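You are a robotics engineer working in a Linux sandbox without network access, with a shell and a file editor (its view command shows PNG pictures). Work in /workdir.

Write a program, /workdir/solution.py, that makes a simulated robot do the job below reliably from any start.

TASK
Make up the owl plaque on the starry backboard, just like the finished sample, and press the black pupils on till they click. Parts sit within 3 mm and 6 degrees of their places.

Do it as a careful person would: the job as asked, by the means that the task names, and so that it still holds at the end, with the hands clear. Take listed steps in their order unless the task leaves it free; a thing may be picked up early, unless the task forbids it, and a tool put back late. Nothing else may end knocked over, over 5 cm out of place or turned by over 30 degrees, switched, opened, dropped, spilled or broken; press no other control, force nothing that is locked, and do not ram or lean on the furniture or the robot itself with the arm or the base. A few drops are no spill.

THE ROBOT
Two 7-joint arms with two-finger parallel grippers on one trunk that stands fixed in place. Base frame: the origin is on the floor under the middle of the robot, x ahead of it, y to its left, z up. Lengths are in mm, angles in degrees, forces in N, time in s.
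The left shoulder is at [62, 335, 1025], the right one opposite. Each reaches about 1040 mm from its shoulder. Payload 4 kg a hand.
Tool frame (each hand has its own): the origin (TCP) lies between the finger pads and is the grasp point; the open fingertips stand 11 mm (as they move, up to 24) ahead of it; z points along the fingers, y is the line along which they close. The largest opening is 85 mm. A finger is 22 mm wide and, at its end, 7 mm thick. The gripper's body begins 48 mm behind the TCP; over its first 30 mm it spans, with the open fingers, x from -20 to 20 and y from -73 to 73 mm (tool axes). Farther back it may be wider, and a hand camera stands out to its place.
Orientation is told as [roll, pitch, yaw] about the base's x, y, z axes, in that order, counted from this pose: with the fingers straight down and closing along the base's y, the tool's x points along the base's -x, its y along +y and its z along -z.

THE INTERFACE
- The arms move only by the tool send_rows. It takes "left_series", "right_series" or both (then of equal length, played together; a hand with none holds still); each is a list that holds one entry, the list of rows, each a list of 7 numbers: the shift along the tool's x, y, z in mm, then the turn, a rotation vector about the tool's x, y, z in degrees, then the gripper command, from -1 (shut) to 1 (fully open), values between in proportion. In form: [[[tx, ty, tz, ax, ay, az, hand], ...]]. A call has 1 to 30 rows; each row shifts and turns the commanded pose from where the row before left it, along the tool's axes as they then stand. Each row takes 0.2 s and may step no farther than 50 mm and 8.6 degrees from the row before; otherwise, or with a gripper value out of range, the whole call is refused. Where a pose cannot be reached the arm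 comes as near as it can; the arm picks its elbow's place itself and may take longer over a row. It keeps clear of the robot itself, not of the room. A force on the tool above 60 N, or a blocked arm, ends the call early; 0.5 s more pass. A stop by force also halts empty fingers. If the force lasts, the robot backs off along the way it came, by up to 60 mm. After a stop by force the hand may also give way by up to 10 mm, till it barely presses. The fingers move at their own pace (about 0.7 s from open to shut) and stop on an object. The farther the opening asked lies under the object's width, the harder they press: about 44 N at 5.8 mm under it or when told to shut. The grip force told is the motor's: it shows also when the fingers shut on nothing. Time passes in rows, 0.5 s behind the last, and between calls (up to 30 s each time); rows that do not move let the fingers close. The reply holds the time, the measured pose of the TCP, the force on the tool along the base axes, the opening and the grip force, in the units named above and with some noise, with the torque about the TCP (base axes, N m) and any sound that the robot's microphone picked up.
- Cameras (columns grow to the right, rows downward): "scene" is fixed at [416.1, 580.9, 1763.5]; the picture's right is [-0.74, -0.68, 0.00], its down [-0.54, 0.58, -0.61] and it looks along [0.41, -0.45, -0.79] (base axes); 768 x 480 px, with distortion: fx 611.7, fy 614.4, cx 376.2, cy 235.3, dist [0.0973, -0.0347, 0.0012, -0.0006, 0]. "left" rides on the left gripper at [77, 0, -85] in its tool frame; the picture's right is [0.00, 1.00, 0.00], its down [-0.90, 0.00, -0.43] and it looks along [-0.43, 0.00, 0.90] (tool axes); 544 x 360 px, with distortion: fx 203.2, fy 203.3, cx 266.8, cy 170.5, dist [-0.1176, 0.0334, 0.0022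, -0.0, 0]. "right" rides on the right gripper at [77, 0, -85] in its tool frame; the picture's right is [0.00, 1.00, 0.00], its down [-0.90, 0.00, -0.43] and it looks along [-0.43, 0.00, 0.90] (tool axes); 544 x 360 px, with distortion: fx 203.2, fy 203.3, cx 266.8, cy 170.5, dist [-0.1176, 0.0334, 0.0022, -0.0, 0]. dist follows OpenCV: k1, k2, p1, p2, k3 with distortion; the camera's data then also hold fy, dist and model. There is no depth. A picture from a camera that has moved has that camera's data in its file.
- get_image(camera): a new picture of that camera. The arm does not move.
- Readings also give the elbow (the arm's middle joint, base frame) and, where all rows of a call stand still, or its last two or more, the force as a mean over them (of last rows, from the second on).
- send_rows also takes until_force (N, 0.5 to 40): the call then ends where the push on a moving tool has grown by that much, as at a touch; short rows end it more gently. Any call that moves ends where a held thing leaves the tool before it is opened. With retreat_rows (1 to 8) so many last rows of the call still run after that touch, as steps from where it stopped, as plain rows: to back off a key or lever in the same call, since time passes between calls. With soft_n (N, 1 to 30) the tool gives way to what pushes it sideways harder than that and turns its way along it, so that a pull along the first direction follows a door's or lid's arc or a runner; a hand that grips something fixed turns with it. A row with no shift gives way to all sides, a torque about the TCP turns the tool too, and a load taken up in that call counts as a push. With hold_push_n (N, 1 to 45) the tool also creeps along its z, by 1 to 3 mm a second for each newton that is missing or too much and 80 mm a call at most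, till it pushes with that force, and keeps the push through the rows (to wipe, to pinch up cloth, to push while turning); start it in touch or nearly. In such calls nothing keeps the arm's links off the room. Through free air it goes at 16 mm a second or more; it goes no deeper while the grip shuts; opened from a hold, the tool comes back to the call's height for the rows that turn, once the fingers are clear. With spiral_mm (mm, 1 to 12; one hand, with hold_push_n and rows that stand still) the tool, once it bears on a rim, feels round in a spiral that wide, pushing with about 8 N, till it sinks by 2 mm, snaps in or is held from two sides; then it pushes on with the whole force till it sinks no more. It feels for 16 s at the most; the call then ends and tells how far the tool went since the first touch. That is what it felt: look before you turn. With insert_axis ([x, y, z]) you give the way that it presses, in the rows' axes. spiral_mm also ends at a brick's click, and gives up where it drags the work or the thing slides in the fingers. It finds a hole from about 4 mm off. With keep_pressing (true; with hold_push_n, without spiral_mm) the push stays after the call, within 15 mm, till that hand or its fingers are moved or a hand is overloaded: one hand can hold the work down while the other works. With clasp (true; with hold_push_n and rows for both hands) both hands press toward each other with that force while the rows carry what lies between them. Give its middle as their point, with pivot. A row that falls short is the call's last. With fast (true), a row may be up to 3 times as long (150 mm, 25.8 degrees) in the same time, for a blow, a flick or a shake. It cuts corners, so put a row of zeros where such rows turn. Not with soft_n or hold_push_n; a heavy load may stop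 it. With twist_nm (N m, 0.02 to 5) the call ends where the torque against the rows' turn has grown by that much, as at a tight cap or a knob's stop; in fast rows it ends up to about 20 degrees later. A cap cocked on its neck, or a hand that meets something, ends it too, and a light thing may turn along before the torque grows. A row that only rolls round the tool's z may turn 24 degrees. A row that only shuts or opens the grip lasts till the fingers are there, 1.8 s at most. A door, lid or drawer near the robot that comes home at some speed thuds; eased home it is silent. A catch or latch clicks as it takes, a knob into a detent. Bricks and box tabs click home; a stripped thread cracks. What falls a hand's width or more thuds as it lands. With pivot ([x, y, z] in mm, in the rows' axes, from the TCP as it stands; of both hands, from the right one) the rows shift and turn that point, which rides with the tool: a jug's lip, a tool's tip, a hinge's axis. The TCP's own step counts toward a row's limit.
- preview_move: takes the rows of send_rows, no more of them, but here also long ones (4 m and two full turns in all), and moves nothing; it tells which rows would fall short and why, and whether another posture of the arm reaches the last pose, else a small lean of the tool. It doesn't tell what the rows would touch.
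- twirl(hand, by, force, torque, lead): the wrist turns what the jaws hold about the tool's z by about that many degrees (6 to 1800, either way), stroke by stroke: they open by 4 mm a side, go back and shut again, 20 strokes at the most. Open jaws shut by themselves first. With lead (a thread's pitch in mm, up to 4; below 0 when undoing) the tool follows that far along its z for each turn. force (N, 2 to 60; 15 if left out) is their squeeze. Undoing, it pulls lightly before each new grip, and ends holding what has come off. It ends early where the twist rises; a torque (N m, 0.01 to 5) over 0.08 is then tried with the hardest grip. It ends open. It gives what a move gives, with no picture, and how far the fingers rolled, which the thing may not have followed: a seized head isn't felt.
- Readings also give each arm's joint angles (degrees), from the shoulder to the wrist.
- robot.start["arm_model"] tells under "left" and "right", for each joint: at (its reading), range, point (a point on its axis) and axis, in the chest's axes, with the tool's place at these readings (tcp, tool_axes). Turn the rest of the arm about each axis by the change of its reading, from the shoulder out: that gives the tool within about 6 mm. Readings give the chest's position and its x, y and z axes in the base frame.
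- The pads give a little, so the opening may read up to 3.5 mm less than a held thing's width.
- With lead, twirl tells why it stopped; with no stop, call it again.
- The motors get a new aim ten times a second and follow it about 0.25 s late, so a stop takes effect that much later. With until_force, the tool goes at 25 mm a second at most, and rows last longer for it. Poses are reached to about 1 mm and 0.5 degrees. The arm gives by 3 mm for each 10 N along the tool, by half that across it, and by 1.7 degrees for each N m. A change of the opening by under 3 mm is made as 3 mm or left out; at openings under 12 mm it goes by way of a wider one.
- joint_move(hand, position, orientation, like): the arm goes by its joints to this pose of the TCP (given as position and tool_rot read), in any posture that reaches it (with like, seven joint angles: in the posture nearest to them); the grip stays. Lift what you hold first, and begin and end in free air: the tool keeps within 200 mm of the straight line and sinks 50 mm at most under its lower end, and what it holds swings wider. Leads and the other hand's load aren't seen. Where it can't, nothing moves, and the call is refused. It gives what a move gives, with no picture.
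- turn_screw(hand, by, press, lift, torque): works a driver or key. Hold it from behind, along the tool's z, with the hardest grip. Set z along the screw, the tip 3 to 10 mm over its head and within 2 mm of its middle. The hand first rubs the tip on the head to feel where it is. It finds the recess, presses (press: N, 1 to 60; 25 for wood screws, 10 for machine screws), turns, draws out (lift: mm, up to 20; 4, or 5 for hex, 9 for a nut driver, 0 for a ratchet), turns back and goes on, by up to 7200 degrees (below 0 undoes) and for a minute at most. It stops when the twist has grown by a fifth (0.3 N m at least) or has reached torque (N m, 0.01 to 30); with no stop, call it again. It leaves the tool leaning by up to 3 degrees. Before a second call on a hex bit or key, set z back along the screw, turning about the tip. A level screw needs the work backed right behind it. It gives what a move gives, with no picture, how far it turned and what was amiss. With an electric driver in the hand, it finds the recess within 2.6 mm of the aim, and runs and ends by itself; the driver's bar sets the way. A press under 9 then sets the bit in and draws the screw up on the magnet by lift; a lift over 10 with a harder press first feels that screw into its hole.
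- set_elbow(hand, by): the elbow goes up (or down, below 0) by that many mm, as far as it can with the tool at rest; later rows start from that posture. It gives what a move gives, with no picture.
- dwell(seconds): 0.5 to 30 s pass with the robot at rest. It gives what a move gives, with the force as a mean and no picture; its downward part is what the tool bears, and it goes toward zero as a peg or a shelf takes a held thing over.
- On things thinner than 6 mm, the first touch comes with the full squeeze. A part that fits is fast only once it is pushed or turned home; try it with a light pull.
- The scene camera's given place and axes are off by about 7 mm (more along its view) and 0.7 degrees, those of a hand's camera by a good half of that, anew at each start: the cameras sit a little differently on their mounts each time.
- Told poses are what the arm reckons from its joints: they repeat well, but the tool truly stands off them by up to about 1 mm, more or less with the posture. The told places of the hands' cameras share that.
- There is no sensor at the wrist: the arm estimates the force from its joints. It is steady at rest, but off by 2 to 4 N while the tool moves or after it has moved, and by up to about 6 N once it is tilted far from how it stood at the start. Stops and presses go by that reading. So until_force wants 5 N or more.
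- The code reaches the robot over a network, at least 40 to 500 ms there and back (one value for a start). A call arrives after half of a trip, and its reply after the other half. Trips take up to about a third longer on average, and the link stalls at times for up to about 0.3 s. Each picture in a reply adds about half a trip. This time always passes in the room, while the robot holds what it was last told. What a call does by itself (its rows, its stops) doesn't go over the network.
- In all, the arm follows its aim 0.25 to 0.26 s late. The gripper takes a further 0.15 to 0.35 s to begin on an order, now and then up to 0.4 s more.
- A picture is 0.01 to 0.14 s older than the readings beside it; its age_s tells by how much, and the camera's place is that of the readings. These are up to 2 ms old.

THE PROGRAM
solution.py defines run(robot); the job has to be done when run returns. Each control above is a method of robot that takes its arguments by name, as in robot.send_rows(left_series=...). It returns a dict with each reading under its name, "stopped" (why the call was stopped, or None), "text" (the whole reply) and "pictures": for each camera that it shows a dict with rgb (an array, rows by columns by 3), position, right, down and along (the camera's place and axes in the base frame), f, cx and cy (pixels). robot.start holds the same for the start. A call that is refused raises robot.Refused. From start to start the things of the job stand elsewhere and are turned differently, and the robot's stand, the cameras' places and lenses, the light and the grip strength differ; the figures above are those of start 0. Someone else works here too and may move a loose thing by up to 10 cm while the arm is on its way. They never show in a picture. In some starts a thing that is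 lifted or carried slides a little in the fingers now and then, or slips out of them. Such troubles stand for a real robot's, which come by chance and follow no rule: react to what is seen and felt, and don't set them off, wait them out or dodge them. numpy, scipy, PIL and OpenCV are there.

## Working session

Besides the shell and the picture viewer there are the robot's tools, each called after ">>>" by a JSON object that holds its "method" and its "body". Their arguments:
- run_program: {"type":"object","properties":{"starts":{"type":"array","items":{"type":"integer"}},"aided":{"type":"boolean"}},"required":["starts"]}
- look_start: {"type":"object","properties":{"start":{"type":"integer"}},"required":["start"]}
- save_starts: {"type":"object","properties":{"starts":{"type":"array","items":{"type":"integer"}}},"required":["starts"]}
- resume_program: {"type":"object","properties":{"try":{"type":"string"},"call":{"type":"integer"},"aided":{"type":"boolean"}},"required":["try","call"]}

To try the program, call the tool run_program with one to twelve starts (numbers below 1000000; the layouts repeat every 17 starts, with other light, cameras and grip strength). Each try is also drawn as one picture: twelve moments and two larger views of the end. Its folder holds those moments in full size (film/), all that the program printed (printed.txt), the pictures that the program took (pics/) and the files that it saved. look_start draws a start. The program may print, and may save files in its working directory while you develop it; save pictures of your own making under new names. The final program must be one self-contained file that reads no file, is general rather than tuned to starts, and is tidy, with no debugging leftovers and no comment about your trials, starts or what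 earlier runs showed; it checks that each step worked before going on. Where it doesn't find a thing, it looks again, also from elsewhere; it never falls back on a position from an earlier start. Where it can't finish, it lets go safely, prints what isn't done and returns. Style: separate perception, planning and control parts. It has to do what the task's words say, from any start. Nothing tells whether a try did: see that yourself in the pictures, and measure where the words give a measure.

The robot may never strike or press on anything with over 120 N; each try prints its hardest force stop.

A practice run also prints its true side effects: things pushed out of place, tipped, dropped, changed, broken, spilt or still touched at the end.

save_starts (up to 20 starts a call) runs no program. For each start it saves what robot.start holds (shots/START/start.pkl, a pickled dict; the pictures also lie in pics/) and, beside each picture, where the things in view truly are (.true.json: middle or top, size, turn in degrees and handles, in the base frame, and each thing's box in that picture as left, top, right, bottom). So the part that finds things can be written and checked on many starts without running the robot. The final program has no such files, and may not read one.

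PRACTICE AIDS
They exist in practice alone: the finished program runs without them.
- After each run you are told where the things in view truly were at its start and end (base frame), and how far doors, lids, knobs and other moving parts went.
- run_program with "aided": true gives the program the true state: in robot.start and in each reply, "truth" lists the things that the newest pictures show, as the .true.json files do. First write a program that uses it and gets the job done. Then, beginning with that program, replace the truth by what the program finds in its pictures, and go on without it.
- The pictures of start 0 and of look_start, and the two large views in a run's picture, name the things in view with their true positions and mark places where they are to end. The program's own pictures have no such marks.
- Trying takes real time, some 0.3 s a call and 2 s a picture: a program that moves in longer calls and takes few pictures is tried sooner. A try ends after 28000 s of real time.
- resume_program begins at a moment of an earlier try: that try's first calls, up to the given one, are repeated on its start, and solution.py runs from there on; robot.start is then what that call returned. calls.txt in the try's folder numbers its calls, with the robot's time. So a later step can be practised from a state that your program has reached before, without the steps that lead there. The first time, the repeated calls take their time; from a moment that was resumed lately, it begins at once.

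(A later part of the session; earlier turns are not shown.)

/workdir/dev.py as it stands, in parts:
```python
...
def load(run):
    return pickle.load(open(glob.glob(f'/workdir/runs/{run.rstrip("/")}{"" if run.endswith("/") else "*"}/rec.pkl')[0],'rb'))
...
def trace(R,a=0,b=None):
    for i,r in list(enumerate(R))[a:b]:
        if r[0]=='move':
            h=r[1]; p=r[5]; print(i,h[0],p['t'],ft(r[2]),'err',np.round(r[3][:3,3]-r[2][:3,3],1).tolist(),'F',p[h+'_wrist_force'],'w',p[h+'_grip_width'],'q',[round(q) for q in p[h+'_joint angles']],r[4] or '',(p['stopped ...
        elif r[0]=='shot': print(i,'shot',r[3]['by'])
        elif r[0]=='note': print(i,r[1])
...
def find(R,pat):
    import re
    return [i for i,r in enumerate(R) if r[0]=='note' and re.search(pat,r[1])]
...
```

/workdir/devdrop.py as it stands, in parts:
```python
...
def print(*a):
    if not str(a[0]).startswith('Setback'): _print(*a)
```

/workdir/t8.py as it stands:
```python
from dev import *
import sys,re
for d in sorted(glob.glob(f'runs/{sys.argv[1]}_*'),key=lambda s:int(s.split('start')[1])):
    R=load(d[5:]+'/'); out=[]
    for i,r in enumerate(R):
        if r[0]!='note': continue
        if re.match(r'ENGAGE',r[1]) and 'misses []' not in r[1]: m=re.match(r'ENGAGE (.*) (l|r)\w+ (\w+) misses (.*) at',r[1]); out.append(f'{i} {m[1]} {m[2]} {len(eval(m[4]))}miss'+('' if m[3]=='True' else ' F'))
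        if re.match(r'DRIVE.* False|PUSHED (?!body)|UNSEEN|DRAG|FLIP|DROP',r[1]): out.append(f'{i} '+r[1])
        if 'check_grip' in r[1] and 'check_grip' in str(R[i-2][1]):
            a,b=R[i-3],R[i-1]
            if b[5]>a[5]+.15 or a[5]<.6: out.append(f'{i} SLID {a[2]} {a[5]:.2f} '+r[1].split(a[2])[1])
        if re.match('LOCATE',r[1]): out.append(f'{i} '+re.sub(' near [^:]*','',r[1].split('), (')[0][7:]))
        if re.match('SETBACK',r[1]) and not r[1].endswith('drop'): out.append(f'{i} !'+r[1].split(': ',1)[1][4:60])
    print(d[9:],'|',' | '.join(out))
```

>>> {"method": "run_program", "body": {"starts": [111,102,233,245,238,261,219,29,45,55], "aided": true}}

```text
start 111: the program ran to its end; ended at 547 s after 314 calls; force stops 0; side effects: none; picture: runs/025_start111/film.png
truly, at the start (base frame, mm): starry backboard middle [713.0, -66.0, 777.0], turned -88.0 degrees; wooden branch middle [606.0, 75.0, 764.0], turned 11.0 degrees; wooden owl body middle [736.0, 102.0, 764.0], turned -168.0 degrees; wooden owl head middle [738.0, -251.0, 770.0], turned -85.0 degrees; wooden owl wing middle [616.0, 316.0, 764.0], turned 62.0 degrees; wooden owl wing middle [632.0, -238.0, 764.0], turned 175.0 degrees; wooden owl feet middle [615.0, -466.0, 764.0], turned 118.0 degrees; wooden heart middle [581.0, 171.0, 764.0], turned 30.0 degrees; wooden owl beak middle [580.0, -235.0, 764.0], turned -33.0 degrees; wooden eye disc middle [653.0, 197.0, 764.0], turned 161.0 degrees; wooden eye disc middle [638.0, -333.0, 764.0], turned -70.0 degrees; pupil button middle [693.0, 271.0, 766.0], turned -64.0 degrees; pupil button middle [760.0, -367.0, 766.0], turned 0.0 degrees
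truly, at the end (base frame, mm): starry backboard middle [650.0, -45.0, 777.0], turned -87.0 degrees; wooden branch middle [569.0, -49.0, 773.0], turned -87.0 degrees; wooden owl body middle [621.0, -46.0, 773.0], turned -87.0 degrees; wooden owl head middle [699.0, -41.0, 779.0], turned -87.0 degrees; wooden owl wing middle [624.0, -94.0, 773.0], turned -79.0 degrees; wooden owl wing middle [618.0, 1.0, 773.0], turned -95.0 degrees; wooden owl feet middle [568.0, -49.0, 782.0], turned 93.0 degrees; wooden heart middle [621.0, -46.0, 782.0], turned -86.0 degrees; wooden owl beak middle [673.0, -43.0, 782.0], turned -86.0 degrees; wooden eye disc middle [698.0, -63.0, 782.0], turned 72.0 degrees; wooden eye disc middle [695.0, -19.0, 782.0], turned -95.0 degrees; pupil button middle [695.0, -20.0, 794.0], turned -92.0 degrees; pupil button middle [698.0, -64.0, 794.0], turned 38.0 degrees
Setback: the heart cannot be seen on the pegs.
The owl plaque is complete.
cpu 26 s, sim 547 s, 79 pictures

start 102: the program ran to its end; ended at 729 s after 343 calls; force stops 0; side effects: none; picture: runs/025_start102/film.png
truly, at the start (base frame, mm): starry backboard middle [755.0, -91.0, 777.0], turned -89.0 degrees; wooden branch middle [750.0, 210.0, 764.0], turned 169.0 degrees; wooden owl body middle [795.0, 51.0, 764.0], turned -165.0 degrees; wooden owl head middle [749.0, -255.0, 770.0], turned -164.0 degrees; wooden owl wing middle [705.0, 49.0, 764.0], turned 17.0 degrees; wooden owl wing middle [642.0, -259.0, 764.0], turned 46.0 degrees; wooden owl feet middle [755.0, -364.0, 764.0], turned 110.0 degrees; wooden heart middle [685.0, 133.0, 764.0], turned 151.0 degrees; wooden owl beak middle [623.0, -332.0, 764.0], turned 172.0 degrees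; wooden eye disc middle [747.0, 332.0, 764.0], turned -26.0 degrees; wooden eye disc middle [703.0, -449.0, 764.0], turned 162.0 degrees; pupil button middle [763.0, 270.0, 766.0], turned 98.0 degrees; pupil button middle [632.0, -379.0, 766.0], turned 88.0 degrees
truly, at the end (base frame, mm): starry backboard middle [752.0, -91.0, 777.0], turned -90.0 degrees; wooden branch middle [671.0, -91.0, 773.0], turned 91.0 degrees; wooden owl body middle [723.0, -91.0, 773.0], turned -89.0 degrees; wooden owl head middle [801.0, -90.0, 779.0], turned -90.0 degrees; wooden owl wing middle [724.0, -138.0, 773.0], turned -82.0 degrees; wooden owl wing middle [723.0, -44.0, 773.0], turned -98.0 degrees; wooden owl feet middle [670.0, -91.0, 782.0], turned 90.0 degrees; wooden heart middle [723.0, -91.0, 782.0], turned -90.0 degrees; wooden owl beak middle [775.0, -91.0, 782.0], turned -91.0 degrees; wooden eye disc middle [798.0, -112.0, 782.0], turned -10.0 degrees; wooden eye disc middle [799.0, -68.0, 782.0], turned 147.0 degrees; pupil button middle [799.0, -112.0, 794.0], turned 28.0 degrees; pupil button middle [799.0, -68.0, 794.0], turned 53.0 degrees
Setback: the grip on the feet is 0 mm wide.
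The owl plaque is complete.
cpu 36 s, sim 729 s, 82 pictures

start 233: the program ran to its end; ended at 621 s after 345 calls; force stops 0; side effects: none; picture: runs/025_start233/film.png
truly, at the start (base frame, mm): starry backboard middle [667.0, 135.0, 777.0], turned -91.0 degrees; wooden branch middle [692.0, 438.0, 764.0], turned 175.0 degrees; wooden owl body middle [658.0, 340.0, 764.0], turned 166.0 degrees; wooden owl head middle [685.0, -45.0, 770.0], turned -1.0 degrees; wooden owl wing middle [587.0, 518.0, 764.0], turned -39.0 degrees; wooden owl wing middle [514.0, 77.0, 764.0], turned -8.0 degrees; wooden owl feet middle [553.0, -268.0, 764.0], turned 99.0 degrees; wooden heart middle [583.0, 428.0, 764.0], turned -79.0 degrees; wooden owl beak middle [528.0, -157.0, 764.0], turned 29.0 degrees; wooden eye disc middle [697.0, 509.0, 764.0], turned -178.0 degrees; wooden eye disc middle [541.0, -49.0, 764.0], turned 156.0 degrees; pupil button middle [560.0, 310.0, 766.0], turned 119.0 degrees; pupil button middle [645.0, -177.0, 766.0], turned 86.0 degrees
truly, at the end (base frame, mm): starry backboard middle [669.0, 138.0, 777.0], turned -92.0 degrees; wooden branch middle [588.0, 141.0, 773.0], turned 88.0 degrees; wooden owl body middle [640.0, 139.0, 773.0], turned 88.0 degrees; wooden owl head middle [685.0, -45.0, 770.0], turned -1.0 degrees; wooden owl wing middle [642.0, 186.0, 773.0], turned -100.0 degrees; wooden owl wing middle [640.0, 92.0, 773.0], turned -84.0 degrees; wooden owl feet middle [587.0, 140.0, 782.0], turned 87.0 degrees; wooden heart middle [640.0, 139.0, 782.0], turned -92.0 degrees; wooden owl beak middle [528.0, -157.0, 764.0], turned 29.0 degrees; wooden eye disc middle [697.0, 509.0, 764.0], turned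 -178.0 degrees; wooden eye disc middle [541.0, -49.0, 764.0], turned 156.0 degrees; pupil button middle [560.0, 310.0, 766.0], turned 119.0 degrees; pupil button middle [645.0, -177.0, 766.0], turned 86.0 degrees
Setback: the left arm fell short of its goal.
Setback: the left arm fell short of its goal.
Setback: the left arm fell short of its goal.
Setback: the left arm fell short of its goal.
Setback: the left arm fell short of its goal.
Setback: the left arm fell short of its goal.
Setback: the left arm fell short of its goal.
Setback: the left arm fell short of its goal.
Setback: the left arm fell short of its goal.
Setback: the left arm fell short of its goal.
Setback: the left arm fell short of its goal.
Setback: the left arm fell short of its goal.
Setback: the left arm fell short of its goal.
Setback: the left arm fell short of its goal.
Setback: the left arm fell short of its goal.
Setback: the left arm fell short of its goal.
Setback: the left arm fell short of its goal.
Not done: right wing, head, beak, left eye disc, right eye disc, left pupil, right pupil.
cpu 26 s, sim 621 s, 57 pictures

start 245: the program ran to its end; ended at 498 s after 293 calls; force stops 0; side effects: none; picture: runs/025_start245/film.png
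truly, at the start (base frame, mm): starry backboard middle [519.0, 90.0, 777.0], turned -97.0 degrees; wooden branch middle [556.0, 358.0, 764.0], turned -14.0 degrees; wooden owl body middle [530.0, 254.0, 764.0], turned -84.0 degrees; wooden owl head middle [587.0, -137.0, 770.0], turned -154.0 degrees; wooden owl wing middle [543.0, 454.0, 764.0], turned -2.0 degrees; wooden owl wing middle [437.0, -63.0, 764.0], turned -63.0 degrees; wooden owl feet middle [539.0, -389.0, 764.0], turned -158.0 degrees; wooden heart middle [427.0, 229.0, 764.0], turned 4.0 degrees; wooden owl beak middle [598.0, -280.0, 764.0], turned 117.0 degrees; wooden eye disc middle [672.0, 107.0, 764.0], turned 115.0 degrees; wooden eye disc middle [478.0, -237.0, 764.0], turned -49.0 degrees; pupil button middle [613.0, 271.0, 766.0], turned 15.0 degrees; pupil button middle [551.0, -258.0, 766.0], turned -145.0 degrees; finished owl sample middle [734.0, -370.0, 856.0], turned -118.0 degrees; weighing bowl middle [735.0, -170.0, 783.0], turned -90.0 degrees; cream gift card middle [735.0, 140.0, 760.0], turned -76.0 degrees
truly, at the end (base frame, mm): starry backboard middle [521.0, 87.0, 777.0], turned -97.0 degrees; wooden branch middle [441.0, 97.0, 773.0], turned -97.0 degrees; wooden owl body middle [493.0, 91.0, 773.0], turned -97.0 degrees; wooden owl head middle [569.0, 82.0, 779.0], turned -97.0 degrees; wooden owl wing middle [488.0, 44.0, 773.0], turned -89.0 degrees; wooden owl wing middle [500.0, 137.0, 773.0], turned -105.0 degrees; wooden owl feet middle [441.0, 98.0, 782.0], turned -97.0 degrees; wooden heart middle [492.0, 91.0, 782.0], turned -97.0 degrees; wooden owl beak middle [544.0, 85.0, 782.0], turned -98.0 degrees; wooden eye disc middle [571.0, 103.0, 782.0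], turned 120.0 degrees; wooden eye disc middle [566.0, 59.0, 782.0], turned -39.0 degrees; pupil button middle [571.0, 103.0, 794.0], turned -7.0 degrees; pupil button middle [565.0, 60.0, 794.0], turned -121.0 degrees; finished owl sample middle [734.0, -370.0, 856.0], turned -118.0 degrees
Setback: the head is not where it was seen.
The owl plaque is complete.
cpu 33 s, sim 498 s, 81 pictures

start 238: the program ran to its end; ended at 584 s after 326 calls; force stops 0; side effects: none; picture: runs/025_start238/film.png
truly, at the start (base frame, mm): starry backboard middle [755.0, -91.0, 777.0], turned -89.0 degrees; wooden branch middle [750.0, 210.0, 764.0], turned 169.0 degrees; wooden owl body middle [795.0, 51.0, 764.0], turned -165.0 degrees; wooden owl head middle [749.0, -255.0, 770.0], turned -164.0 degrees; wooden owl wing middle [705.0, 49.0, 764.0], turned 17.0 degrees; wooden owl wing middle [642.0, -259.0, 764.0], turned 46.0 degrees; wooden owl feet middle [755.0, -364.0, 764.0], turned 110.0 degrees; wooden heart middle [685.0, 133.0, 764.0], turned 151.0 degrees; wooden owl beak middle [623.0, -332.0, 764.0], turned 172.0 degrees; wooden eye disc middle [747.0, 332.0, 764.0], turned -26.0 degrees; wooden eye disc middle [703.0, -449.0, 764.0], turned 162.0 degrees; pupil button middle [763.0, 270.0, 766.0], turned 98.0 degrees; pupil button middle [632.0, -379.0, 766.0], turned 88.0 degrees
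truly, at the end (base frame, mm): starry backboard middle [755.0, -91.0, 777.0], turned -90.0 degrees; wooden branch middle [674.0, -93.0, 773.0], turned 90.0 degrees; wooden owl body middle [727.0, -92.0, 773.0], turned -90.0 degrees; wooden owl head middle [804.0, -91.0, 779.0], turned -90.0 degrees; wooden owl wing middle [728.0, -138.0, 773.0], turned -82.0 degrees; wooden owl wing middle [727.0, -45.0, 773.0], turned -98.0 degrees; wooden owl feet middle [675.0, -92.0, 782.0], turned 91.0 degrees; wooden heart middle [727.0, -91.0, 782.0], turned -90.0 degrees; wooden owl beak middle [778.0, -92.0, 782.0], turned -90.0 degrees; wooden eye disc middle [802.0, -113.0, 782.0], turned -9.0 degrees; wooden eye disc middle [802.0, -70.0, 782.0], turned 147.0 degrees; pupil button middle [802.0, -113.0, 794.0], turned 129.0 degrees; pupil button middle [802.0, -69.0, 794.0], turned 43.0 degrees
The owl plaque is complete.
cpu 24 s, sim 584 s, 76 pictures

start 261: the program ran to its end; ended at 581 s after 343 calls; force stops 0; side effects: none; picture: runs/025_start261/film.png
truly, at the start (base frame, mm): starry backboard middle [658.0, -71.0, 777.0], turned -88.0 degrees; wooden branch middle [544.0, 224.0, 764.0], turned 99.0 degrees; wooden owl body middle [710.0, 237.0, 764.0], turned -171.0 degrees; wooden owl head middle [714.0, -228.0, 770.0], turned -93.0 degrees; wooden owl wing middle [630.0, 80.0, 764.0], turned 86.0 degrees; wooden owl wing middle [619.0, -249.0, 764.0], turned 116.0 degrees; wooden owl feet middle [635.0, -504.0, 764.0], turned -170.0 degrees; wooden heart middle [512.0, -115.0, 764.0], turned -75.0 degrees; wooden owl beak middle [549.0, -341.0, 764.0], turned 54.0 degrees; wooden eye disc middle [503.0, 67.0, 764.0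], turned 84.0 degrees; wooden eye disc middle [676.0, -353.0, 764.0], turned -153.0 degrees; pupil button middle [611.0, 306.0, 766.0], turned -162.0 degrees; pupil button middle [749.0, -356.0, 766.0], turned -112.0 degrees; finished owl sample middle [802.0, -508.0, 856.0], turned -105.0 degrees
truly, at the end (base frame, mm): starry backboard middle [658.0, -72.0, 777.0], turned -88.0 degrees; wooden branch middle [576.0, -75.0, 773.0], turned 92.0 degrees; wooden owl body middle [628.0, -74.0, 773.0], turned -88.0 degrees; wooden owl head middle [706.0, -71.0, 779.0], turned -87.0 degrees; wooden owl wing middle [628.0, -27.0, 773.0], turned -96.0 degrees; wooden owl wing middle [632.0, -121.0, 773.0], turned -80.0 degrees; wooden owl feet middle [577.0, -76.0, 782.0], turned -87.0 degrees; wooden heart middle [629.0, -74.0, 782.0], turned -88.0 degrees; wooden owl beak middle [681.0, -73.0, 782.0], turned -87.0 degrees; wooden eye disc middle [706.0, -93.0, 782.0], turned -5.0 degrees; wooden eye disc middle [704.0, -49.0, 782.0], turned -141.0 degrees; pupil button middle [704.0, -49.0, 794.0], turned -129.0 degrees
Setback: the head slipped out of the fingers.
Setback: the head slipped out of the fingers.
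The owl plaque is complete.
cpu 31 s, sim 580 s, 84 pictures

start 219: the program ran to its end; ended at 538 s after 311 calls; force stops 0; side effects: none; picture: runs/025_start219/film.png
truly, at the start (base frame, mm): starry backboard middle [653.0, 33.0, 777.0], turned -93.0 degrees; wooden branch middle [672.0, 305.0, 764.0], turned 66.0 degrees; wooden owl body middle [716.0, 181.0, 764.0], turned -96.0 degrees; wooden owl head middle [740.0, -171.0, 770.0], turned -39.0 degrees; wooden owl wing middle [598.0, 185.0, 764.0], turned -142.0 degrees; wooden owl wing middle [673.0, -313.0, 764.0], turned -134.0 degrees; wooden owl feet middle [803.0, -68.0, 764.0], turned 88.0 degrees; wooden heart middle [765.0, 320.0, 764.0], turned -71.0 degrees; wooden owl beak middle [766.0, -263.0, 764.0], turned -16.0 degrees; wooden eye disc middle [697.0, 427.0, 764.0], turned 171.0 degrees; wooden eye disc middle [634.0, -135.0, 764.0], turned -80.0 degrees; pupil button middle [619.0, 413.0, 766.0], turned -86.0 degrees; pupil button middle [629.0, -245.0, 766.0], turned 125.0 degrees; weighing bowl middle [885.0, -220.0, 783.0], turned -90.0 degrees
truly, at the end (base frame, mm): starry backboard middle [655.0, 37.0, 777.0], turned -93.0 degrees; wooden branch middle [574.0, 42.0, 773.0], turned -93.0 degrees; wooden owl body middle [627.0, 39.0, 773.0], turned -93.0 degrees; wooden owl head middle [703.0, 35.0, 779.0], turned -93.0 degrees; wooden owl wing middle [630.0, 86.0, 773.0], turned -101.0 degrees; wooden owl wing middle [625.0, -8.0, 773.0], turned -85.0 degrees; wooden owl feet middle [574.0, 41.0, 782.0], turned 87.0 degrees; wooden heart middle [627.0, 39.0, 782.0], turned -93.0 degrees; wooden owl beak middle [678.0, 36.0, 782.0], turned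 -93.0 degrees; wooden eye disc middle [703.0, 57.0, 782.0], turned 170.0 degrees; wooden eye disc middle [701.0, 13.0, 782.0], turned -96.0 degrees; pupil button middle [703.0, 56.0, 794.0], turned -60.0 degrees; pupil button middle [701.0, 12.0, 794.0], turned -172.0 degrees
Setback: the right arm fell short of its goal.
Setback: the right arm fell short of its goal.
The owl plaque is complete.
cpu 32 s, sim 538 s, 78 pictures

start 29: the program ran to its end; ended at 735 s after 435 calls; force stops 0; side effects: none; picture: runs/025_start29/film.png
truly, at the start (base frame, mm): starry backboard middle [667.0, 135.0, 777.0], turned -91.0 degrees; wooden branch middle [692.0, 438.0, 764.0], turned 175.0 degrees; wooden owl body middle [658.0, 339.0, 764.0], turned 166.0 degrees; wooden owl head middle [685.0, -45.0, 770.0], turned -1.0 degrees; wooden owl wing middle [587.0, 518.0, 764.0], turned -39.0 degrees; wooden owl wing middle [514.0, 77.0, 764.0], turned -8.0 degrees; wooden owl feet middle [553.0, -268.0, 764.0], turned 99.0 degrees; wooden heart middle [583.0, 428.0, 764.0], turned -79.0 degrees; wooden owl beak middle [528.0, -157.0, 764.0], turned 28.0 degrees; wooden eye disc middle [697.0, 509.0, 764.0], turned -178.0 degrees; wooden eye disc middle [541.0, -49.0, 764.0], turned 156.0 degrees; pupil button middle [560.0, 310.0, 766.0], turned 119.0 degrees; pupil button middle [645.0, -177.0, 766.0], turned 86.0 degrees
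truly, at the end (base frame, mm): starry backboard middle [673.0, 130.0, 777.0], turned -91.0 degrees; wooden branch middle [592.0, 132.0, 773.0], turned 88.0 degrees; wooden owl body middle [644.0, 130.0, 773.0], turned 89.0 degrees; wooden owl head middle [721.0, 128.0, 779.0], turned -91.0 degrees; wooden owl wing middle [646.0, 177.0, 773.0], turned -99.0 degrees; wooden owl wing middle [643.0, 84.0, 773.0], turned -83.0 degrees; wooden owl feet middle [592.0, 132.0, 782.0], turned 89.0 degrees; wooden heart middle [644.0, 130.0, 782.0], turned -91.0 degrees; wooden owl beak middle [695.0, 128.0, 782.0], turned -91.0 degrees; wooden eye disc middle [719.0, 107.0, 782.0], turned 94.0 degrees; wooden eye disc middle [721.0, 151.0, 782.0], turned -145.0 degrees; pupil button middle [720.0, 151.0, 794.0], turned 147.0 degrees; pupil button middle [719.0, 107.0, 794.0], turned 122.0 degrees
Setback: the wing slipped out of the fingers.
Setback: the head slipped out of the fingers.
Setback: the heart slipped out of the fingers.
The owl plaque is complete.
cpu 41 s, sim 735 s, 97 pictures

start 45: the program ran to its end; ended at 769 s after 395 calls; force stops 0; side effects: none; picture: runs/025_start45/film.png
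truly, at the start (base frame, mm): starry backboard middle [592.0, -82.0, 777.0], turned -92.0 degrees; wooden branch middle [532.0, 218.0, 764.0], turned 92.0 degrees; wooden owl body middle [619.0, 205.0, 764.0], turned 30.0 degrees; wooden owl head middle [651.0, -249.0, 770.0], turned -179.0 degrees; wooden owl wing middle [456.0, 3.0, 764.0], turned 176.0 degrees; wooden owl wing middle [505.0, -224.0, 764.0], turned 139.0 degrees; wooden owl feet middle [557.0, -314.0, 764.0], turned -5.0 degrees; wooden heart middle [539.0, 107.0, 764.0], turned 73.0 degrees; wooden owl beak middle [588.0, -475.0, 764.0], turned -22.0 degrees; wooden eye disc middle [646.0, 66.0, 764.0], turned -25.0 degrees; wooden eye disc middle [527.0, -418.0, 764.0], turned -61.0 degrees; pupil button middle [688.0, 328.0, 766.0], turned -155.0 degrees; pupil button middle [629.0, -404.0, 766.0], turned -139.0 degrees; bag of carded green buttons middle [792.0, 135.0, 765.0], turned -76.0 degrees; cream gift card middle [785.0, -10.0, 760.0], turned -76.0 degrees; bag of carded blue buttons middle [805.0, 275.0, 765.0], turned -95.0 degrees
truly, at the end (base frame, mm): starry backboard middle [593.0, -83.0, 777.0], turned -91.0 degrees; wooden branch middle [512.0, -81.0, 773.0], turned 88.0 degrees; wooden owl body middle [565.0, -82.0, 773.0], turned 88.0 degrees; wooden owl head middle [642.0, -83.0, 779.0], turned -92.0 degrees; wooden owl wing middle [566.0, -35.0, 773.0], turned -99.0 degrees; wooden owl wing middle [564.0, -129.0, 773.0], turned -83.0 degrees; wooden owl feet middle [512.0, -80.0, 782.0], turned -91.0 degrees; wooden heart middle [539.0, 107.0, 764.0], turned 73.0 degrees; wooden owl beak middle [616.0, -82.0, 782.0], turned -92.0 degrees; wooden eye disc middle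 [646.0, 66.0, 764.0], turned -25.0 degrees; wooden eye disc middle [640.0, -105.0, 782.0], turned -63.0 degrees; pupil button middle [688.0, 328.0, 766.0], turned -155.0 degrees; pupil button middle [640.0, -106.0, 794.0], turned -130.0 degrees
Setback: the grip on the feet is 0 mm wide.
Setback: the right arm fell short of its goal.
Setback: the right arm fell short of its goal.
Setback: the right arm fell short of its goal.
Setback: the right arm fell short of its goal.
Setback: the right arm fell short of its goal.
Setback: the right arm fell short of its goal.
Setback: the right arm fell short of its goal.
Setback: the right arm fell short of its goal.
Setback: the right arm fell short of its goal.
Setback: the right arm fell short of its goal.
Setback: the right arm fell short of its goal.
Setback: the right arm fell short of its goal.
Setback: the right arm fell short of its goal.
Setback: the right arm fell short of its goal.
Setback: the right arm fell short of its goal.
Setback: the right arm fell short of its goal.
Not done: heart, left eye disc, left pupil.
cpu 47 s, sim 769 s, 84 pictures

start 55: the program ran to its end; ended at 557 s after 293 calls; force stops 0; side effects: none; picture: runs/025_start55/film.png
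truly, at the start (base frame, mm): starry backboard middle [661.0, -5.0, 777.0], turned -92.0 degrees; wooden branch middle [640.0, 308.0, 764.0], turned 67.0 degrees; wooden owl body middle [701.0, 159.0, 764.0], turned -69.0 degrees; wooden owl head middle [717.0, -161.0, 770.0], turned -82.0 degrees; wooden owl wing middle [552.0, 405.0, 764.0], turned 10.0 degrees; wooden owl wing middle [528.0, -226.0, 764.0], turned 1.0 degrees; wooden owl feet middle [586.0, -292.0, 764.0], turned 8.0 degrees; wooden heart middle [602.0, 177.0, 764.0], turned -93.0 degrees; wooden owl beak middle [593.0, -211.0, 764.0], turned 72.0 degrees; wooden eye disc middle [530.0, 131.0, 764.0], turned -147.0 degrees; wooden eye disc middle [608.0, -412.0, 764.0], turned 151.0 degrees; pupil button middle [713.0, 344.0, 766.0], turned 51.0 degrees; pupil button middle [514.0, -75.0, 766.0], turned 88.0 degrees; weighing bowl middle [835.0, -270.0, 783.0], turned -90.0 degrees
truly, at the end (base frame, mm): starry backboard middle [667.0, -4.0, 777.0], turned -92.0 degrees; wooden branch middle [586.0, 0.0, 773.0], turned -92.0 degrees; wooden owl body middle [638.0, -2.0, 773.0], turned -92.0 degrees; wooden owl head middle [715.0, -6.0, 779.0], turned -92.0 degrees; wooden owl wing middle [641.0, 45.0, 773.0], turned -100.0 degrees; wooden owl wing middle [636.0, -49.0, 773.0], turned -85.0 degrees; wooden owl feet middle [586.0, 0.0, 782.0], turned 88.0 degrees; wooden heart middle [638.0, -2.0, 782.0], turned -92.0 degrees; wooden owl beak middle [689.0, -5.0, 782.0], turned -92.0 degrees; wooden eye disc middle [714.0, 16.0, 782.0], turned -163.0 degrees; wooden eye disc middle [712.0, -28.0, 782.0], turned -160.0 degrees; pupil button middle [713.0, -27.0, 794.0], turned 8.0 degrees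; pupil button middle [714.0, 16.0, 794.0], turned 104.0 degrees
The owl plaque is complete.
cpu 28 s, sim 557 s, 73 pictures
```

```bash
cd /workdir; cat v/t22.txt; python3 t8.py 025 | cut -c1-900; python3 - <<'E'
from dev import *
for run in ('025_start233/','025_start219/','025_start45/'):
    R=load(run); I=find(R,'fell short'); print('=====',run,I)
    trace(R,I[0]-9,I[0]+14)
E
```

```text
survey branch     ssame  0.83 dwarm  0.82 dcool  0.83 bwarm  0.76 bcool  0.79 ('020_start107',)
margin branch     ssame  0.82 dwarm  0.81 dcool  0.81 bwarm  0.76 bcool  0.79 ('020_start107',)
survey head       ssame  0.92 dwarm  0.92 dcool  0.92 bwarm  0.89 bcool  0.89 ('020_start107',)
margin head       ssame  0.60 dwarm  0.62 dcool  0.64 bwarm  0.58 bcool  0.58 ('020_start107',)
survey body       ssame  0.94 dwarm  0.94 dcool  0.94 bwarm  0.89 bcool  0.93 ('020_start101',)
margin body       ssame  0.68 dwarm  0.68 dcool  0.61 bwarm  0.59 bcool  0.60 ('020_start106',)
survey wing       ssame  0.74 dwarm  0.75 dcool  0.75 bwarm  0.00 bcool  0.53 ('020_start101',)
margin wing       ssame  0.70 dwarm  0.70 dcool  0.68 bwarm -0.06 bcool  0.53 ('020_start106',)
survey feet       ssame  0.85 dwarm  0.84 dcool  0.85 bwarm  0.07 bcool  0.79 ('020_start100',)
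margin feet       ssame  0.58 dwarm  0.55 dcool  0.56 bwarm -0.17 bcool  0.54 ('020_start100',)
survey heart      ssame  0.67 dwarm  0.67 dcool  0.67 bwarm  0.00 bcool  0.18 ('020_start100',)
margin heart      ssame  0.67 dwarm  0.57 dcool  0.67 bwarm -0.03 bcool  0.15 ('020_start101',)
survey eye disc   ssame  0.82 dwarm  0.82 dcool  0.83 bwarm  0.00 bcool  0.00 ('020_start100',)
margin eye disc   ssame  0.66 dwarm  0.67 dcool  0.67 bwarm -0.01 bcool -0.08 ('020_start100',)
survey beak       ssame  0.77 dwarm  0.76 dcool  0.76 bwarm  0.37 bcool  0.76 ('020_start101',)
margin beak       ssame  0.52 dwarm  0.52 dcool  0.55 bwarm -0.08 bcool  0.30 ('020_start101',)
survey pupil      ssame  0.72 dwarm  0.74 dcool  0.74 bwarm  0.10 bcool  0.63 ('020_start107',)
margin pupil      ssame  0.60 dwarm  0.55 dcool  0.55 bwarm -0.08 bcool  0.44 ('020_start107',)
survey backboard  ssame  0.86 dwarm  0.86 dcool  0.86 bwarm  0.00 bcool  0.73 ('020_start100',)
margin backboard  ssame  0.86 dwarm  0.86 dcool  0.86 bwarm  0.00 bcool  0.73 ('020_start100',)
stars             ssame 29.00 dwarm 28.00 dcool 28.00 bwarm  0.00 bcool  8.00 ('020_start100', 38)
detect wing       ssame  0.83 dwarm  0.83 dcool  0.83 bwarm  0.00 bcool  0.74 ('020_start101', 62)
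grip wing         ssame  0.78 dwarm  0.79 dcool  0.79 bwarm  0.00 bcool  0.86 ('020_start101', 124)
shift             ssame -0.07 dwarm -0.08 dcool -0.05 bwarm -2.04 bcool -0.14 ('020_start107', 290)
board             ssame  0.88 dwarm  0.88 dcool  0.88 bwarm  0.00 bcool  0.90 ('020_start100', 120)
bshift            ssame -0.04 dwarm -0.04 dcool -0.05 bwarm -1.67 bcool -1.31 ('020_start106', 473)
seated wing       ssame  1.00 dwarm  1.00 dcool  1.00 bwarm  0.00 bcool  1.00 ('020_start107', 96)
detect branch     ssame  0.83 dwarm  0.82 dcool  0.82 bwarm  0.81 bcool  0.82 ('020_start107', 138)
grip branch       ssame  0.93 dwarm  0.93 dcool  0.94 bwarm  0.93 bcool  0.95 ('020_start101', 156)
seated branch     ssame  0.96 dwarm  0.96 dcool  0.97 bwarm  0.96 bcool  0.97 ('020_start107', 165)
detect head       ssame  0.91 dwarm  0.91 dcool  0.90 bwarm  0.78 bcool  0.85 ('020_start100', 157)
grip head         ssame  0.94 dwarm  0.94 dcool  0.94 bwarm  0.85 bcool  0.94 ('020_start100', 168)
seated head       ssame  0.99 dwarm  0.99 dcool  0.99 bwarm  0.99 bcool  0.99 ('020_start104', 195)
detect body       ssame  0.94 dwarm  0.94 dcool  0.93 bwarm  0.90 bcool  0.90 ('020_start107', 203)
grip body         ssame  0.88 dwarm  0.88 dcool  0.88 bwarm  0.87 bcool  0.86 ('020_start107', 215)
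seated body       ssame  0.98 dwarm  0.99 dcool  0.98 bwarm  0.96 bcool  0.84 ('020_start104', 228)
detect feet       ssame  0.90 dwarm  0.89 dcool  0.88 bwarm  0.59 bcool  0.90 ('020_start107', 250)
grip feet         ssame  0.88 dwarm  0.88 dcool  0.88 bwarm  0.82 bcool  0.86 ('020_start100', 255)
seated feet       ssame  0.97 dwarm  0.97 dcool  0.99 bwarm  0.70 bcool  0.97 ('020_start107', 279)
detect heart      ssame  0.77 dwarm  0.76 dcool  0.76 bwarm  0.00 bcool  0.00 ('020_start100', 275)
grip heart        ssame  0.87 dwarm  0.87 dcool  0.86 bwarm  0.00 bcool  0.86 ('020_start100', 285)
seated heart      ssame  0.98 dwarm  0.97 dcool  0.97 bwarm  0.00 bcool  0.00 ('020_start100', 304)
detect beak       ssame  0.94 dwarm  0.94 dcool  0.94 bwarm  0.00 bcool  0.95 ('020_start104', 312)
grip beak         ssame  0.54 dwarm  0.52 dcool  0.83 bwarm  0.50 bcool  0.84 ('020_start105', 320)
seated beak       ssame  1.00 dwarm  1.00 dcool  1.00 bwarm  0.98 bcool  1.00 ('020_start101', 356)
detect eye disc   ssame  0.88 dwarm  0.87 dcool  0.87 bwarm  0.00 bcool  0.00 ('020_start100', 347)
grip eye disc     ssame  0.73 dwarm  0.76 dcool  0.74 bwarm  0.00 bcool  0.66 ('020_start100', 398)
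seated eye disc   ssame  0.71 dwarm  0.76 dcool  0.72 bwarm  0.00 bcool  0.00 ('020_start100', 383)
detect pupil      ssame  0.84 dwarm  0.85 dcool  0.85 bwarm  0.00 bcool  0.80 ('020_start101', 425)
grip pupil        ssame  0.80 dwarm  0.80 dcool  0.79 bwarm  0.80 bcool  0.79 ('020_start104', 441)
seated pupil      ssame  0.98 dwarm  0.98 dcool  0.98 bwarm  1.00 bcool  1.00 ('020_start105', 458)

real	11m34.038s
user	10m24.673s
sys	0m7.:00s
start29 | 70 !wing slipped out of the fingers | 82 wing: [([639.7, 189.4, 16.9, -102.0], 34, 0.95 | 104 wing: [([560.9, 536.6, -0.5, 21.8], 0, 1.0 | 105 FLIP done | 142 left wing l 3miss F | 160 left wing l 4miss | 198 right wing l 1miss | 255 !head slipped out of the fingers | 267 head: [([686.8, -48.0, -0.0, -1.8], 0, 0.98 | 323 body l 1miss | 395 !heart slipped out of the fingers | 407 heart: [([620.5, 267.7, -0.3, -86.3], 0, 1.0 | 498 left eye disc l 1miss | 501 DRIVE left eye disc False at [-0.7, -0.2, 18.8]  | 517 left eye disc l 2miss | 589 left pupil l 2miss | 592 DRIVE left pupil False at [-0.8, -0.2, 9.1]  | 610 left pupil l 4miss | 652 right pupil l 3miss F | 669 right pupil l 4miss
start45 | 241 !grip on the feet is 0 mm wide | 251 feet: [([641.1, -344.2, -0.8, -3.7], 0, 0.99 | 258 feet: [([640.9, -344.1, -1.0, -3.7], 0, 1.0 | 293 !right arm fell short of its goal | 299 FLIP untangled | 301 !right arm fell short of its goal | 307 FLIP untangled | 309 !right arm fell short of its goal | 315 FLIP untangled | 358 !right arm fell short of its goal | 369 FLIP untangled | 378 eye disc: [([561.3, -231.0, -1.1, 2.0], 0, 1.0 | 390 !right arm fell short of its goal | 401 FLIP untangled | 410 eye disc: [([563.4, -207.7, -1.3, 1.3], 0, 1.0 | 422 !right arm fell short of its goal | 433 FLIP untangled | 442 eye disc: [([561.2, -205.4,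 -1.2, 0.1], 0, 0.99 | 479 !right arm fell short of its goal | 485 FLIP untangled | 487 !right arm fell short of its goal | 493 FLIP untangled | 495 !right arm fell short of its goal | 501 FLIP untangled | 503 !right arm fell short of its goal | 509
start55 | 
start102 | 272 !grip on the feet is 0 mm wide | 282 feet: [([749.4, -442.5, -0.7, 118.6], 0, 1.0 | 289 feet: [([749.2, -442.1, -1.0, 118.5], 0, 1.0
start111 | 312 UNSEEN heart | 313 !heart cannot be seen on the pegs | 322 heart: [([620.1, -45.3, 18.4, -86.3], 0, 0.64 | 340 PUSHED heart | 431 right eye disc l 1miss | 466 left pupil l 1miss | 513 UNSEEN heart
start219 | 316 !right arm fell short of its goal | 319 !right arm fell short of its goal | 330 FLIP untangled | 337 beak: [([682.0, -254.7, 0.9, -179.3], 0, 0.99
start233 | 125 !left arm fell short of its goal | 130 FLIP untangled | 143 !left arm fell short of its goal | 148 FLIP untangled | 161 !left arm fell short of its goal | 167 FLIP untangled | 218 PUSHED branch | 221 !left arm fell short of its goal | 227 FLIP untangled | 229 !left arm fell short of its goal | 235 FLIP untangled | 237 !left arm fell short of its goal | 243 FLIP untangled | 351 heart l 1miss | 373 !left arm fell short of its goal | 378 FLIP untangled | 391 !left arm fell short of its goal | 396 FLIP untangled | 409 !left arm fell short of its goal | 415 FLIP untangled | 417 !left arm fell short of its goal | 423 FLIP untangled | 425 !left arm fell short of its goal | 431 FLIP untangled | 433 !left arm fell short of its goal | 438 FLIP untangled | 446 !left arm fell short of its goal | 450 !left arm fell short of its goal | 455 FLIP untangled | 469 !left arm fell short of it
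start238 | 430 DRIVE right eye disc False at [-0.2, -0.7, 17.4]  | 514 right pupil l 1miss
start245 | 159 !head is not where it was seen | 166 head: [([623.3, -48.0, 0.2, -152.3], 0, 0.99 | 175 head: [([623.5, -48.2, -0.2, -152.3], 0, 0.97 | 379 left eye disc l 1miss
start261 | 185 !head slipped out of the fingers | 197 head: [([713.8, -227.9, -0.1, -93.2], 0, 0.97 | 208 !head slipped out of the fingers | 220 head: [([717.7, -227.9, 0.2, -92.8], 0, 0.99 | 401 beak r 1miss | 498 left pupil l 1miss
===== 025_start233/ [125, 143, 161, 221, 229, 237, 373, 391, 409, 417, 425, 433, 446, 450, 469, 477, 485]
116   fit track_board backboard 0.95 d=[0.14, -0.2, 0.31, 0.01, -0.06, 0.01]
117 l 177.9 [648.6, 92.3, 48.4, 6.6, 0.4] err [0.5, 0.3, 0.3] F [0.0, 1.4, 1.0] w 26.0 q [175, -81, 90, 60, 83, 94, -63]   
118 l 178.9 [648.6, 92.3, 48.4, 6.6, 0.4] err [0.2, -0.0, 0.8] F [-1.2, 1.7, 0.7] w 26.0 q [175, -81, 90, 61, 83, 94, -63]   
119 l 181.5 [648.8, 92.3, 25.7, 6.5, 0.3] err [-0.2, 0.1, 9.2] F [-1.1, -0.9, 1.7] w 26.0 q [175, -82, 91, 61, 83, 93, -63] {'until_force': 6.0} stopped in row 10 (left hand): the force on the tool changed by as muc 
120 ENGAGE right wing left True misses [] at [-0.1, 0.1, -0.0] rel 0.0
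121 DRIVE right wing True at [-0.1, 0.1, -0.0] 
122 l 182.7 [648.6, 92.4, 34.9, 6.5, 0.3] err [0.0, 0.0, 0.0] F [-0.6, -0.9, 1.2] w 32.9 q [175, -82, 91, 61, 83, 93, -63]   
123 l 184.1 [648.6, 92.4, 54.9, 6.5, 0.3] err [0.1, 0.3, -0.4] F [-1.4, 2.3, 0.0] w 32.9 q [175, -81, 90, 60, 82, 94, -63]   
124 l 185.8 [648.7, 92.7, 89.5, 6.5, 0.4] err [0.4, 1.2, -16.0] F [-1.2, 1.3, 0.6] w 85.1 q [175, -79, 90, 60, 81, 95, -62]   
125 SETBACK in seat: the left arm fell short of its goal
126 l 186.8 [649.1, 93.9, 173.5, 6.9, 0.2] err [1.0, 1.7, -83.3] F [-2.5, 2.9, 1.3] w 85.1 q [175, -77, 91, 59, 79, 96, -62]   
127 l 187.6 [650.1, 95.6, 190.2, 7.3, 0.5] err [0.6, 1.0, -89.7] F [-0.6, 0.8, 1.2] w 85.1 q [176, -76, 90, 58, 78, 96, -62]   
128 l 188.4 [650.7, 96.6, 200.5, 7.4, 0.5] err [0.5, 1.6, -88.6] F [-0.3, -1.1, -0.4] w 85.1 q [176, -75, 90, 57, 78, 97, -61]   
129 l 189.2 [651.2, 98.2, 211.9, 7.8, 0.5] err [-0.1, 1.4, -91.1] F [-1.3, 0.1, 2.0] w 85.1 q [175, -75, 90, 57, 78, 98, -61]   
130 FLIP untangled
131 l 198.7 [641.8, 90.9, 99.3, 6.6, -0.1] err [-1.4, 2.2, 0.7] F [-0.8, 0.9, 0.2] w 85.1 q [175, -74, 94, 60, 74, 94, -62]   
132 shot ['look', 'verify', 'w']
134   fit track_board backboard 0.95 d=[-1.06, 0.4, -0.34, -0.02, -0.03, 0.05]
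135 SEATED right wing -0.9
136 l 200.5 [640.4, 93.1, 99.9, 6.9, -0.2] err [-0.3, 0.1, -0.3] F [-0.5, 1.2, -0.7] w 13.1 q [175, -74, 94, 60, 74, 94, -62]   
137 l 202.3 [642.3, 92.0, 56.7, 6.7, -0.1] err [-0.2, 0.3, 0.1] F [-0.5, 0.3, 2.4] w 13.1 q [175, -78, 96, 62, 76, 90, -62]   
138 l 205.4 [642.1, 92.3, 33.5, 6.4, -0.2] err [0.5, 0.0, 4.9] F [0.1, 2.7, 1.9] w 13.1 q [175, -79, 97, 62, 77, 89, -63] {'until_force': 6.0} stopped in row 12 (left hand): the force on the tool changed by as muc 
===== 025_start219/ [316, 319]
307 PLAN beak right at [766.7, -261.5, 0.0, -15.7] w16 head/tilt [-134.0, -8.0] cost 3.1 stop None
308 r 340.0 [761.7, -265.9, 45.0, -134.2, -8.0] err [-0.5, -0.8, 0.6] F [0.4, 1.1, -0.3] w 32.5 q [9, 64, 20, 46, -25, 68, -126]   
309 r 341.0 [761.7, -265.9, 45.0, -134.2, -8.0] err [-0.0, 0.5, -0.4] F [0.9, 0.4, 0.4] w 32.5 q [10, 63, 20, 47, -25, 67, -126]   
310 r 342.7 [761.7, -265.4, 27.0, -134.6, -8.0] err [-0.1, -0.3, -0.4] F [0.0, 1.1, 1.6] w 32.5 q [10, 65, 20, 48, -26, 65, -126] {'until_force': 6.0}  
311 r 344.1 [761.6, -265.7, 26.6, -134.5, -8.0] err [0.0, -0.1, 0.2] F [0.1, 1.1, 1.9] w 16.0 q [10, 65, 20, 48, -26, 65, -126]   
312 shot ['look', 'pick', 'w']
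314   fit see_grip beak 0.96 d=[-0.58, 0.16, 0.15, 0.01, 0.03, -0.23]
315 r 350.2 [672.6, 39.6, 60.8, 147.5, -7.9] err [62.3, -214.6, 92.4] F [-0.7, 1.0, -0.1] w 16.0 q [10, 72, 12, 5, -19, 106, -61]   
316 SETBACK in seat: the right arm fell short of its goal
317 r 351.2 [734.9, -175.0, 153.2, -49.8, -7.6] err [0.0, -0.1, 0.2] F [-0.7, 1.0, 0.0] w 16.0 q [10, 72, 12, 5, -19, 106, -61]   
318 r 354.4 [686.1, -249.8, 45.0, 61.4, -8.0] err [37.9, 60.9, 120.8] F [0.4, 2.1, -0.6] w 16.0 q [10, 73, 27, 1, -33, 111, -41]   
319 SETBACK in set_down: the right arm fell short of its goal
320 r 355.4 [724.0, -188.9, 165.7, -30.1, -7.2] err [-0.1, -0.1, -0.1] F [0.4, 2.4, -0.3] w 16.0 q [10, 73, 27, 1, -33, 111, -41]   
321 r 360.3 [686.1, -249.8, 45.0, 61.4, -8.0] err [-0.1, 0.4, -0.0] F [0.8, 1.8, 0.8] w 16.0 q [18, 62, 22, 52, -13, 74, 60]   
322 r 363.5 [686.0, -249.4, 17.7, 61.7, -7.9] err [0.0, 0.5, 9.5] F [1.2, 0.9, 1.2] w 16.0 q [18, 63, 21, 53, -13, 72, 59] {'until_force': 6.0} stopped in row 13 (right hand): the force on the tool changed by as mu 
323 r 364.6 [686.0, -248.9, 27.2, 61.7, -7.9] err [0.0, 0.0, -0.1] F [1.4, 0.9, 0.6] w 22.8 q [18, 63, 21, 53, -13, 72, 59]   
324 r 366.0 [686.0, -248.9, 47.1, 61.7, -7.9] err [-0.2, 0.2, 0.4] F [0.2, 2.0, -0.2] w 22.8 q [18, 61, 21, 52, -13, 74, 59]   
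325 r 367.5 [685.8, -248.7, 82.5, 61.7, -7.9] err [0.0, -0.3, -0.9] F [0.4, 2.0, 0.2] w 85.2 q [18, 59, 21, 50, -12, 78, 59]   
326 r 369.3 [685.8, -249.0, 181.6, 61.7, -7.8] err [-0.4, -0.1, 0.0] F [0.3, 1.1, -0.6] w 85.2 q [16, 55, 21, 39, -11, 92, 58]   
327 r 371.0 [685.4, -249.1, 281.6, 61.7, -7.8] err [1.0, -0.3, 0.3] F [-0.3, 2.6, -0.2] w 85.2 q [12, 60, 20, 9, -12, 117, 56]   
328 r 371.9 [686.4, -249.4, 300.0, 61.8, -7.8] err [-0.6, 0.2, -16.4] F [0.5, 1.6, 0.8] w 85.2 q [11, 60, 20, 7, -12, 118, 56]   
329 r 372.8 [685.8, -249.2, 300.0, 61.7, -7.8] err [-0.7, -0.3, -12.7] F [0.1, 2.8, 0.5] w 85.2 q [11, 61, 18, 6, -11, 118, 56]   
===== 025_start45/ [293, 301, 309, 358, 390, 422, 479, 487, 495, 503, 511, 519, 527, 535, 543, 551]
284 r 375.7 [512.5, -80.4, 38.4, -2.4, -1.0] err [0.0, 0.0, 0.0] F [0.4, 0.3, -2.4] w 64.0 q [172, -66, 109, 91, 64, 72, -76]   
285 r 377.1 [512.5, -80.4, 58.4, -2.4, -1.1] err [0.2, 0.1, 0.4] F [2.1, -0.3, -2.1] w 64.0 q [171, -65, 108, 90, 62, 74, -76]   
286 r 378.8 [512.7, -80.3, 93.8, -2.4, -1.0] err [-0.5, 0.3, -0.5] F [1.6, -0.2, -2.2] w 84.8 q [171, -62, 106, 88, 60, 77, -74]   
287 shot ['look', 'verify', 'w']
289   fit track_board backboard 1.00 d=[-0.11, 0.02, -0.2, 0.01, -0.01, -0.03]
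290 SEATED feet 0.4
291 PLAN heart right at [538.9, 106.3, 0.0, 73.1] w42 head/tilt [127.0, 0.0] cost 0.9 stop None
292 r 381.0 [532.1, 104.9, 78.9, 127.4, 0.0] err [-15.6, -146.9, 11.2] F [1.6, 0.3, -0.5] w 84.8 q [175, -72, 94, 84, 71, 89, -53]   
293 SETBACK in approach: the right arm fell short of its goal
294 PLAN heart right at [538.9, 106.3, 0.0, 73.1] w42 head/tilt [127.0, 0.0] cost 0.9 stop None
295 r 382.2 [516.5, -42.0, 190.0, 25.2, -0.7] err [1.1, -0.8, -57.7] F [2.1, -0.8, -2.1] w 84.8 q [176, -67, 93, 81, 67, 91, -51]   
296 r 383.2 [517.6, -42.8, 232.3, 24.8, -0.5] err [2.0, -1.5, -74.8] F [1.3, 1.3, -2.5] w 84.8 q [175, -66, 92, 79, 66, 93, -50]   
297 r 384.3 [519.6, -44.3, 257.5, 24.5, -0.2] err [0.8, -0.9, -82.5] F [3.1, -2.3, -1.7] w 84.8 q [175, -62, 94, 77, 62, 92, -48]   
298 r 385.3 [520.4, -45.2, 275.0, 23.9, -0.1] err [1.8, -0.9, -83.1] F [2.1, -0.3, -1.6] w 84.8 q [175, -61, 93, 76, 61, 94, -47]   
299 FLIP untangled
300 r 393.6 [532.1, 104.9, 78.9, 127.4, 0.0] err [-35.2, -143.4, 51.8] F [1.2, -1.4, -1.7] w 84.8 q [175, -68, 92, 85, 67, 90, 16]   
301 SETBACK in approach: the right arm fell short of its goal
302 PLAN heart right at [538.9, 106.3, 0.0, 73.1] w42 head/tilt [127.0, 0.0] cost 0.9 stop None
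303 r 395.1 [496.9, -38.5, 230.6, 96.2, 0.1] err [0.2, -1.5, -49.0] F [2.1, 0.5, -1.4] w 84.8 q [175, -64, 89, 81, 64, 95, 18]   
304 r 396.1 [497.1, -40.0, 281.6, 95.9, 0.6] err [1.5, -1.4, -74.1] F [0.1, 0.8, -1.3] w 84.8 q [175, -60, 91, 78, 60, 94, 21]   
305 r 397.1 [498.6, -41.4, 300.0, 95.4, 0.6] err [-0.2, -0.5, -72.8] F [1.4, 0.5, -1.9] w 84.8 q [176, -58, 90, 76, 59, 96, 22]   
306 r 397.9 [498.4, -41.9, 300.0, 95.4, 0.7] err [0.6, -1.3, -62.1] F [1.7, 1.4, -1.3] w 84.8 q [175, -56, 91, 76, 58, 96, 23]   
```

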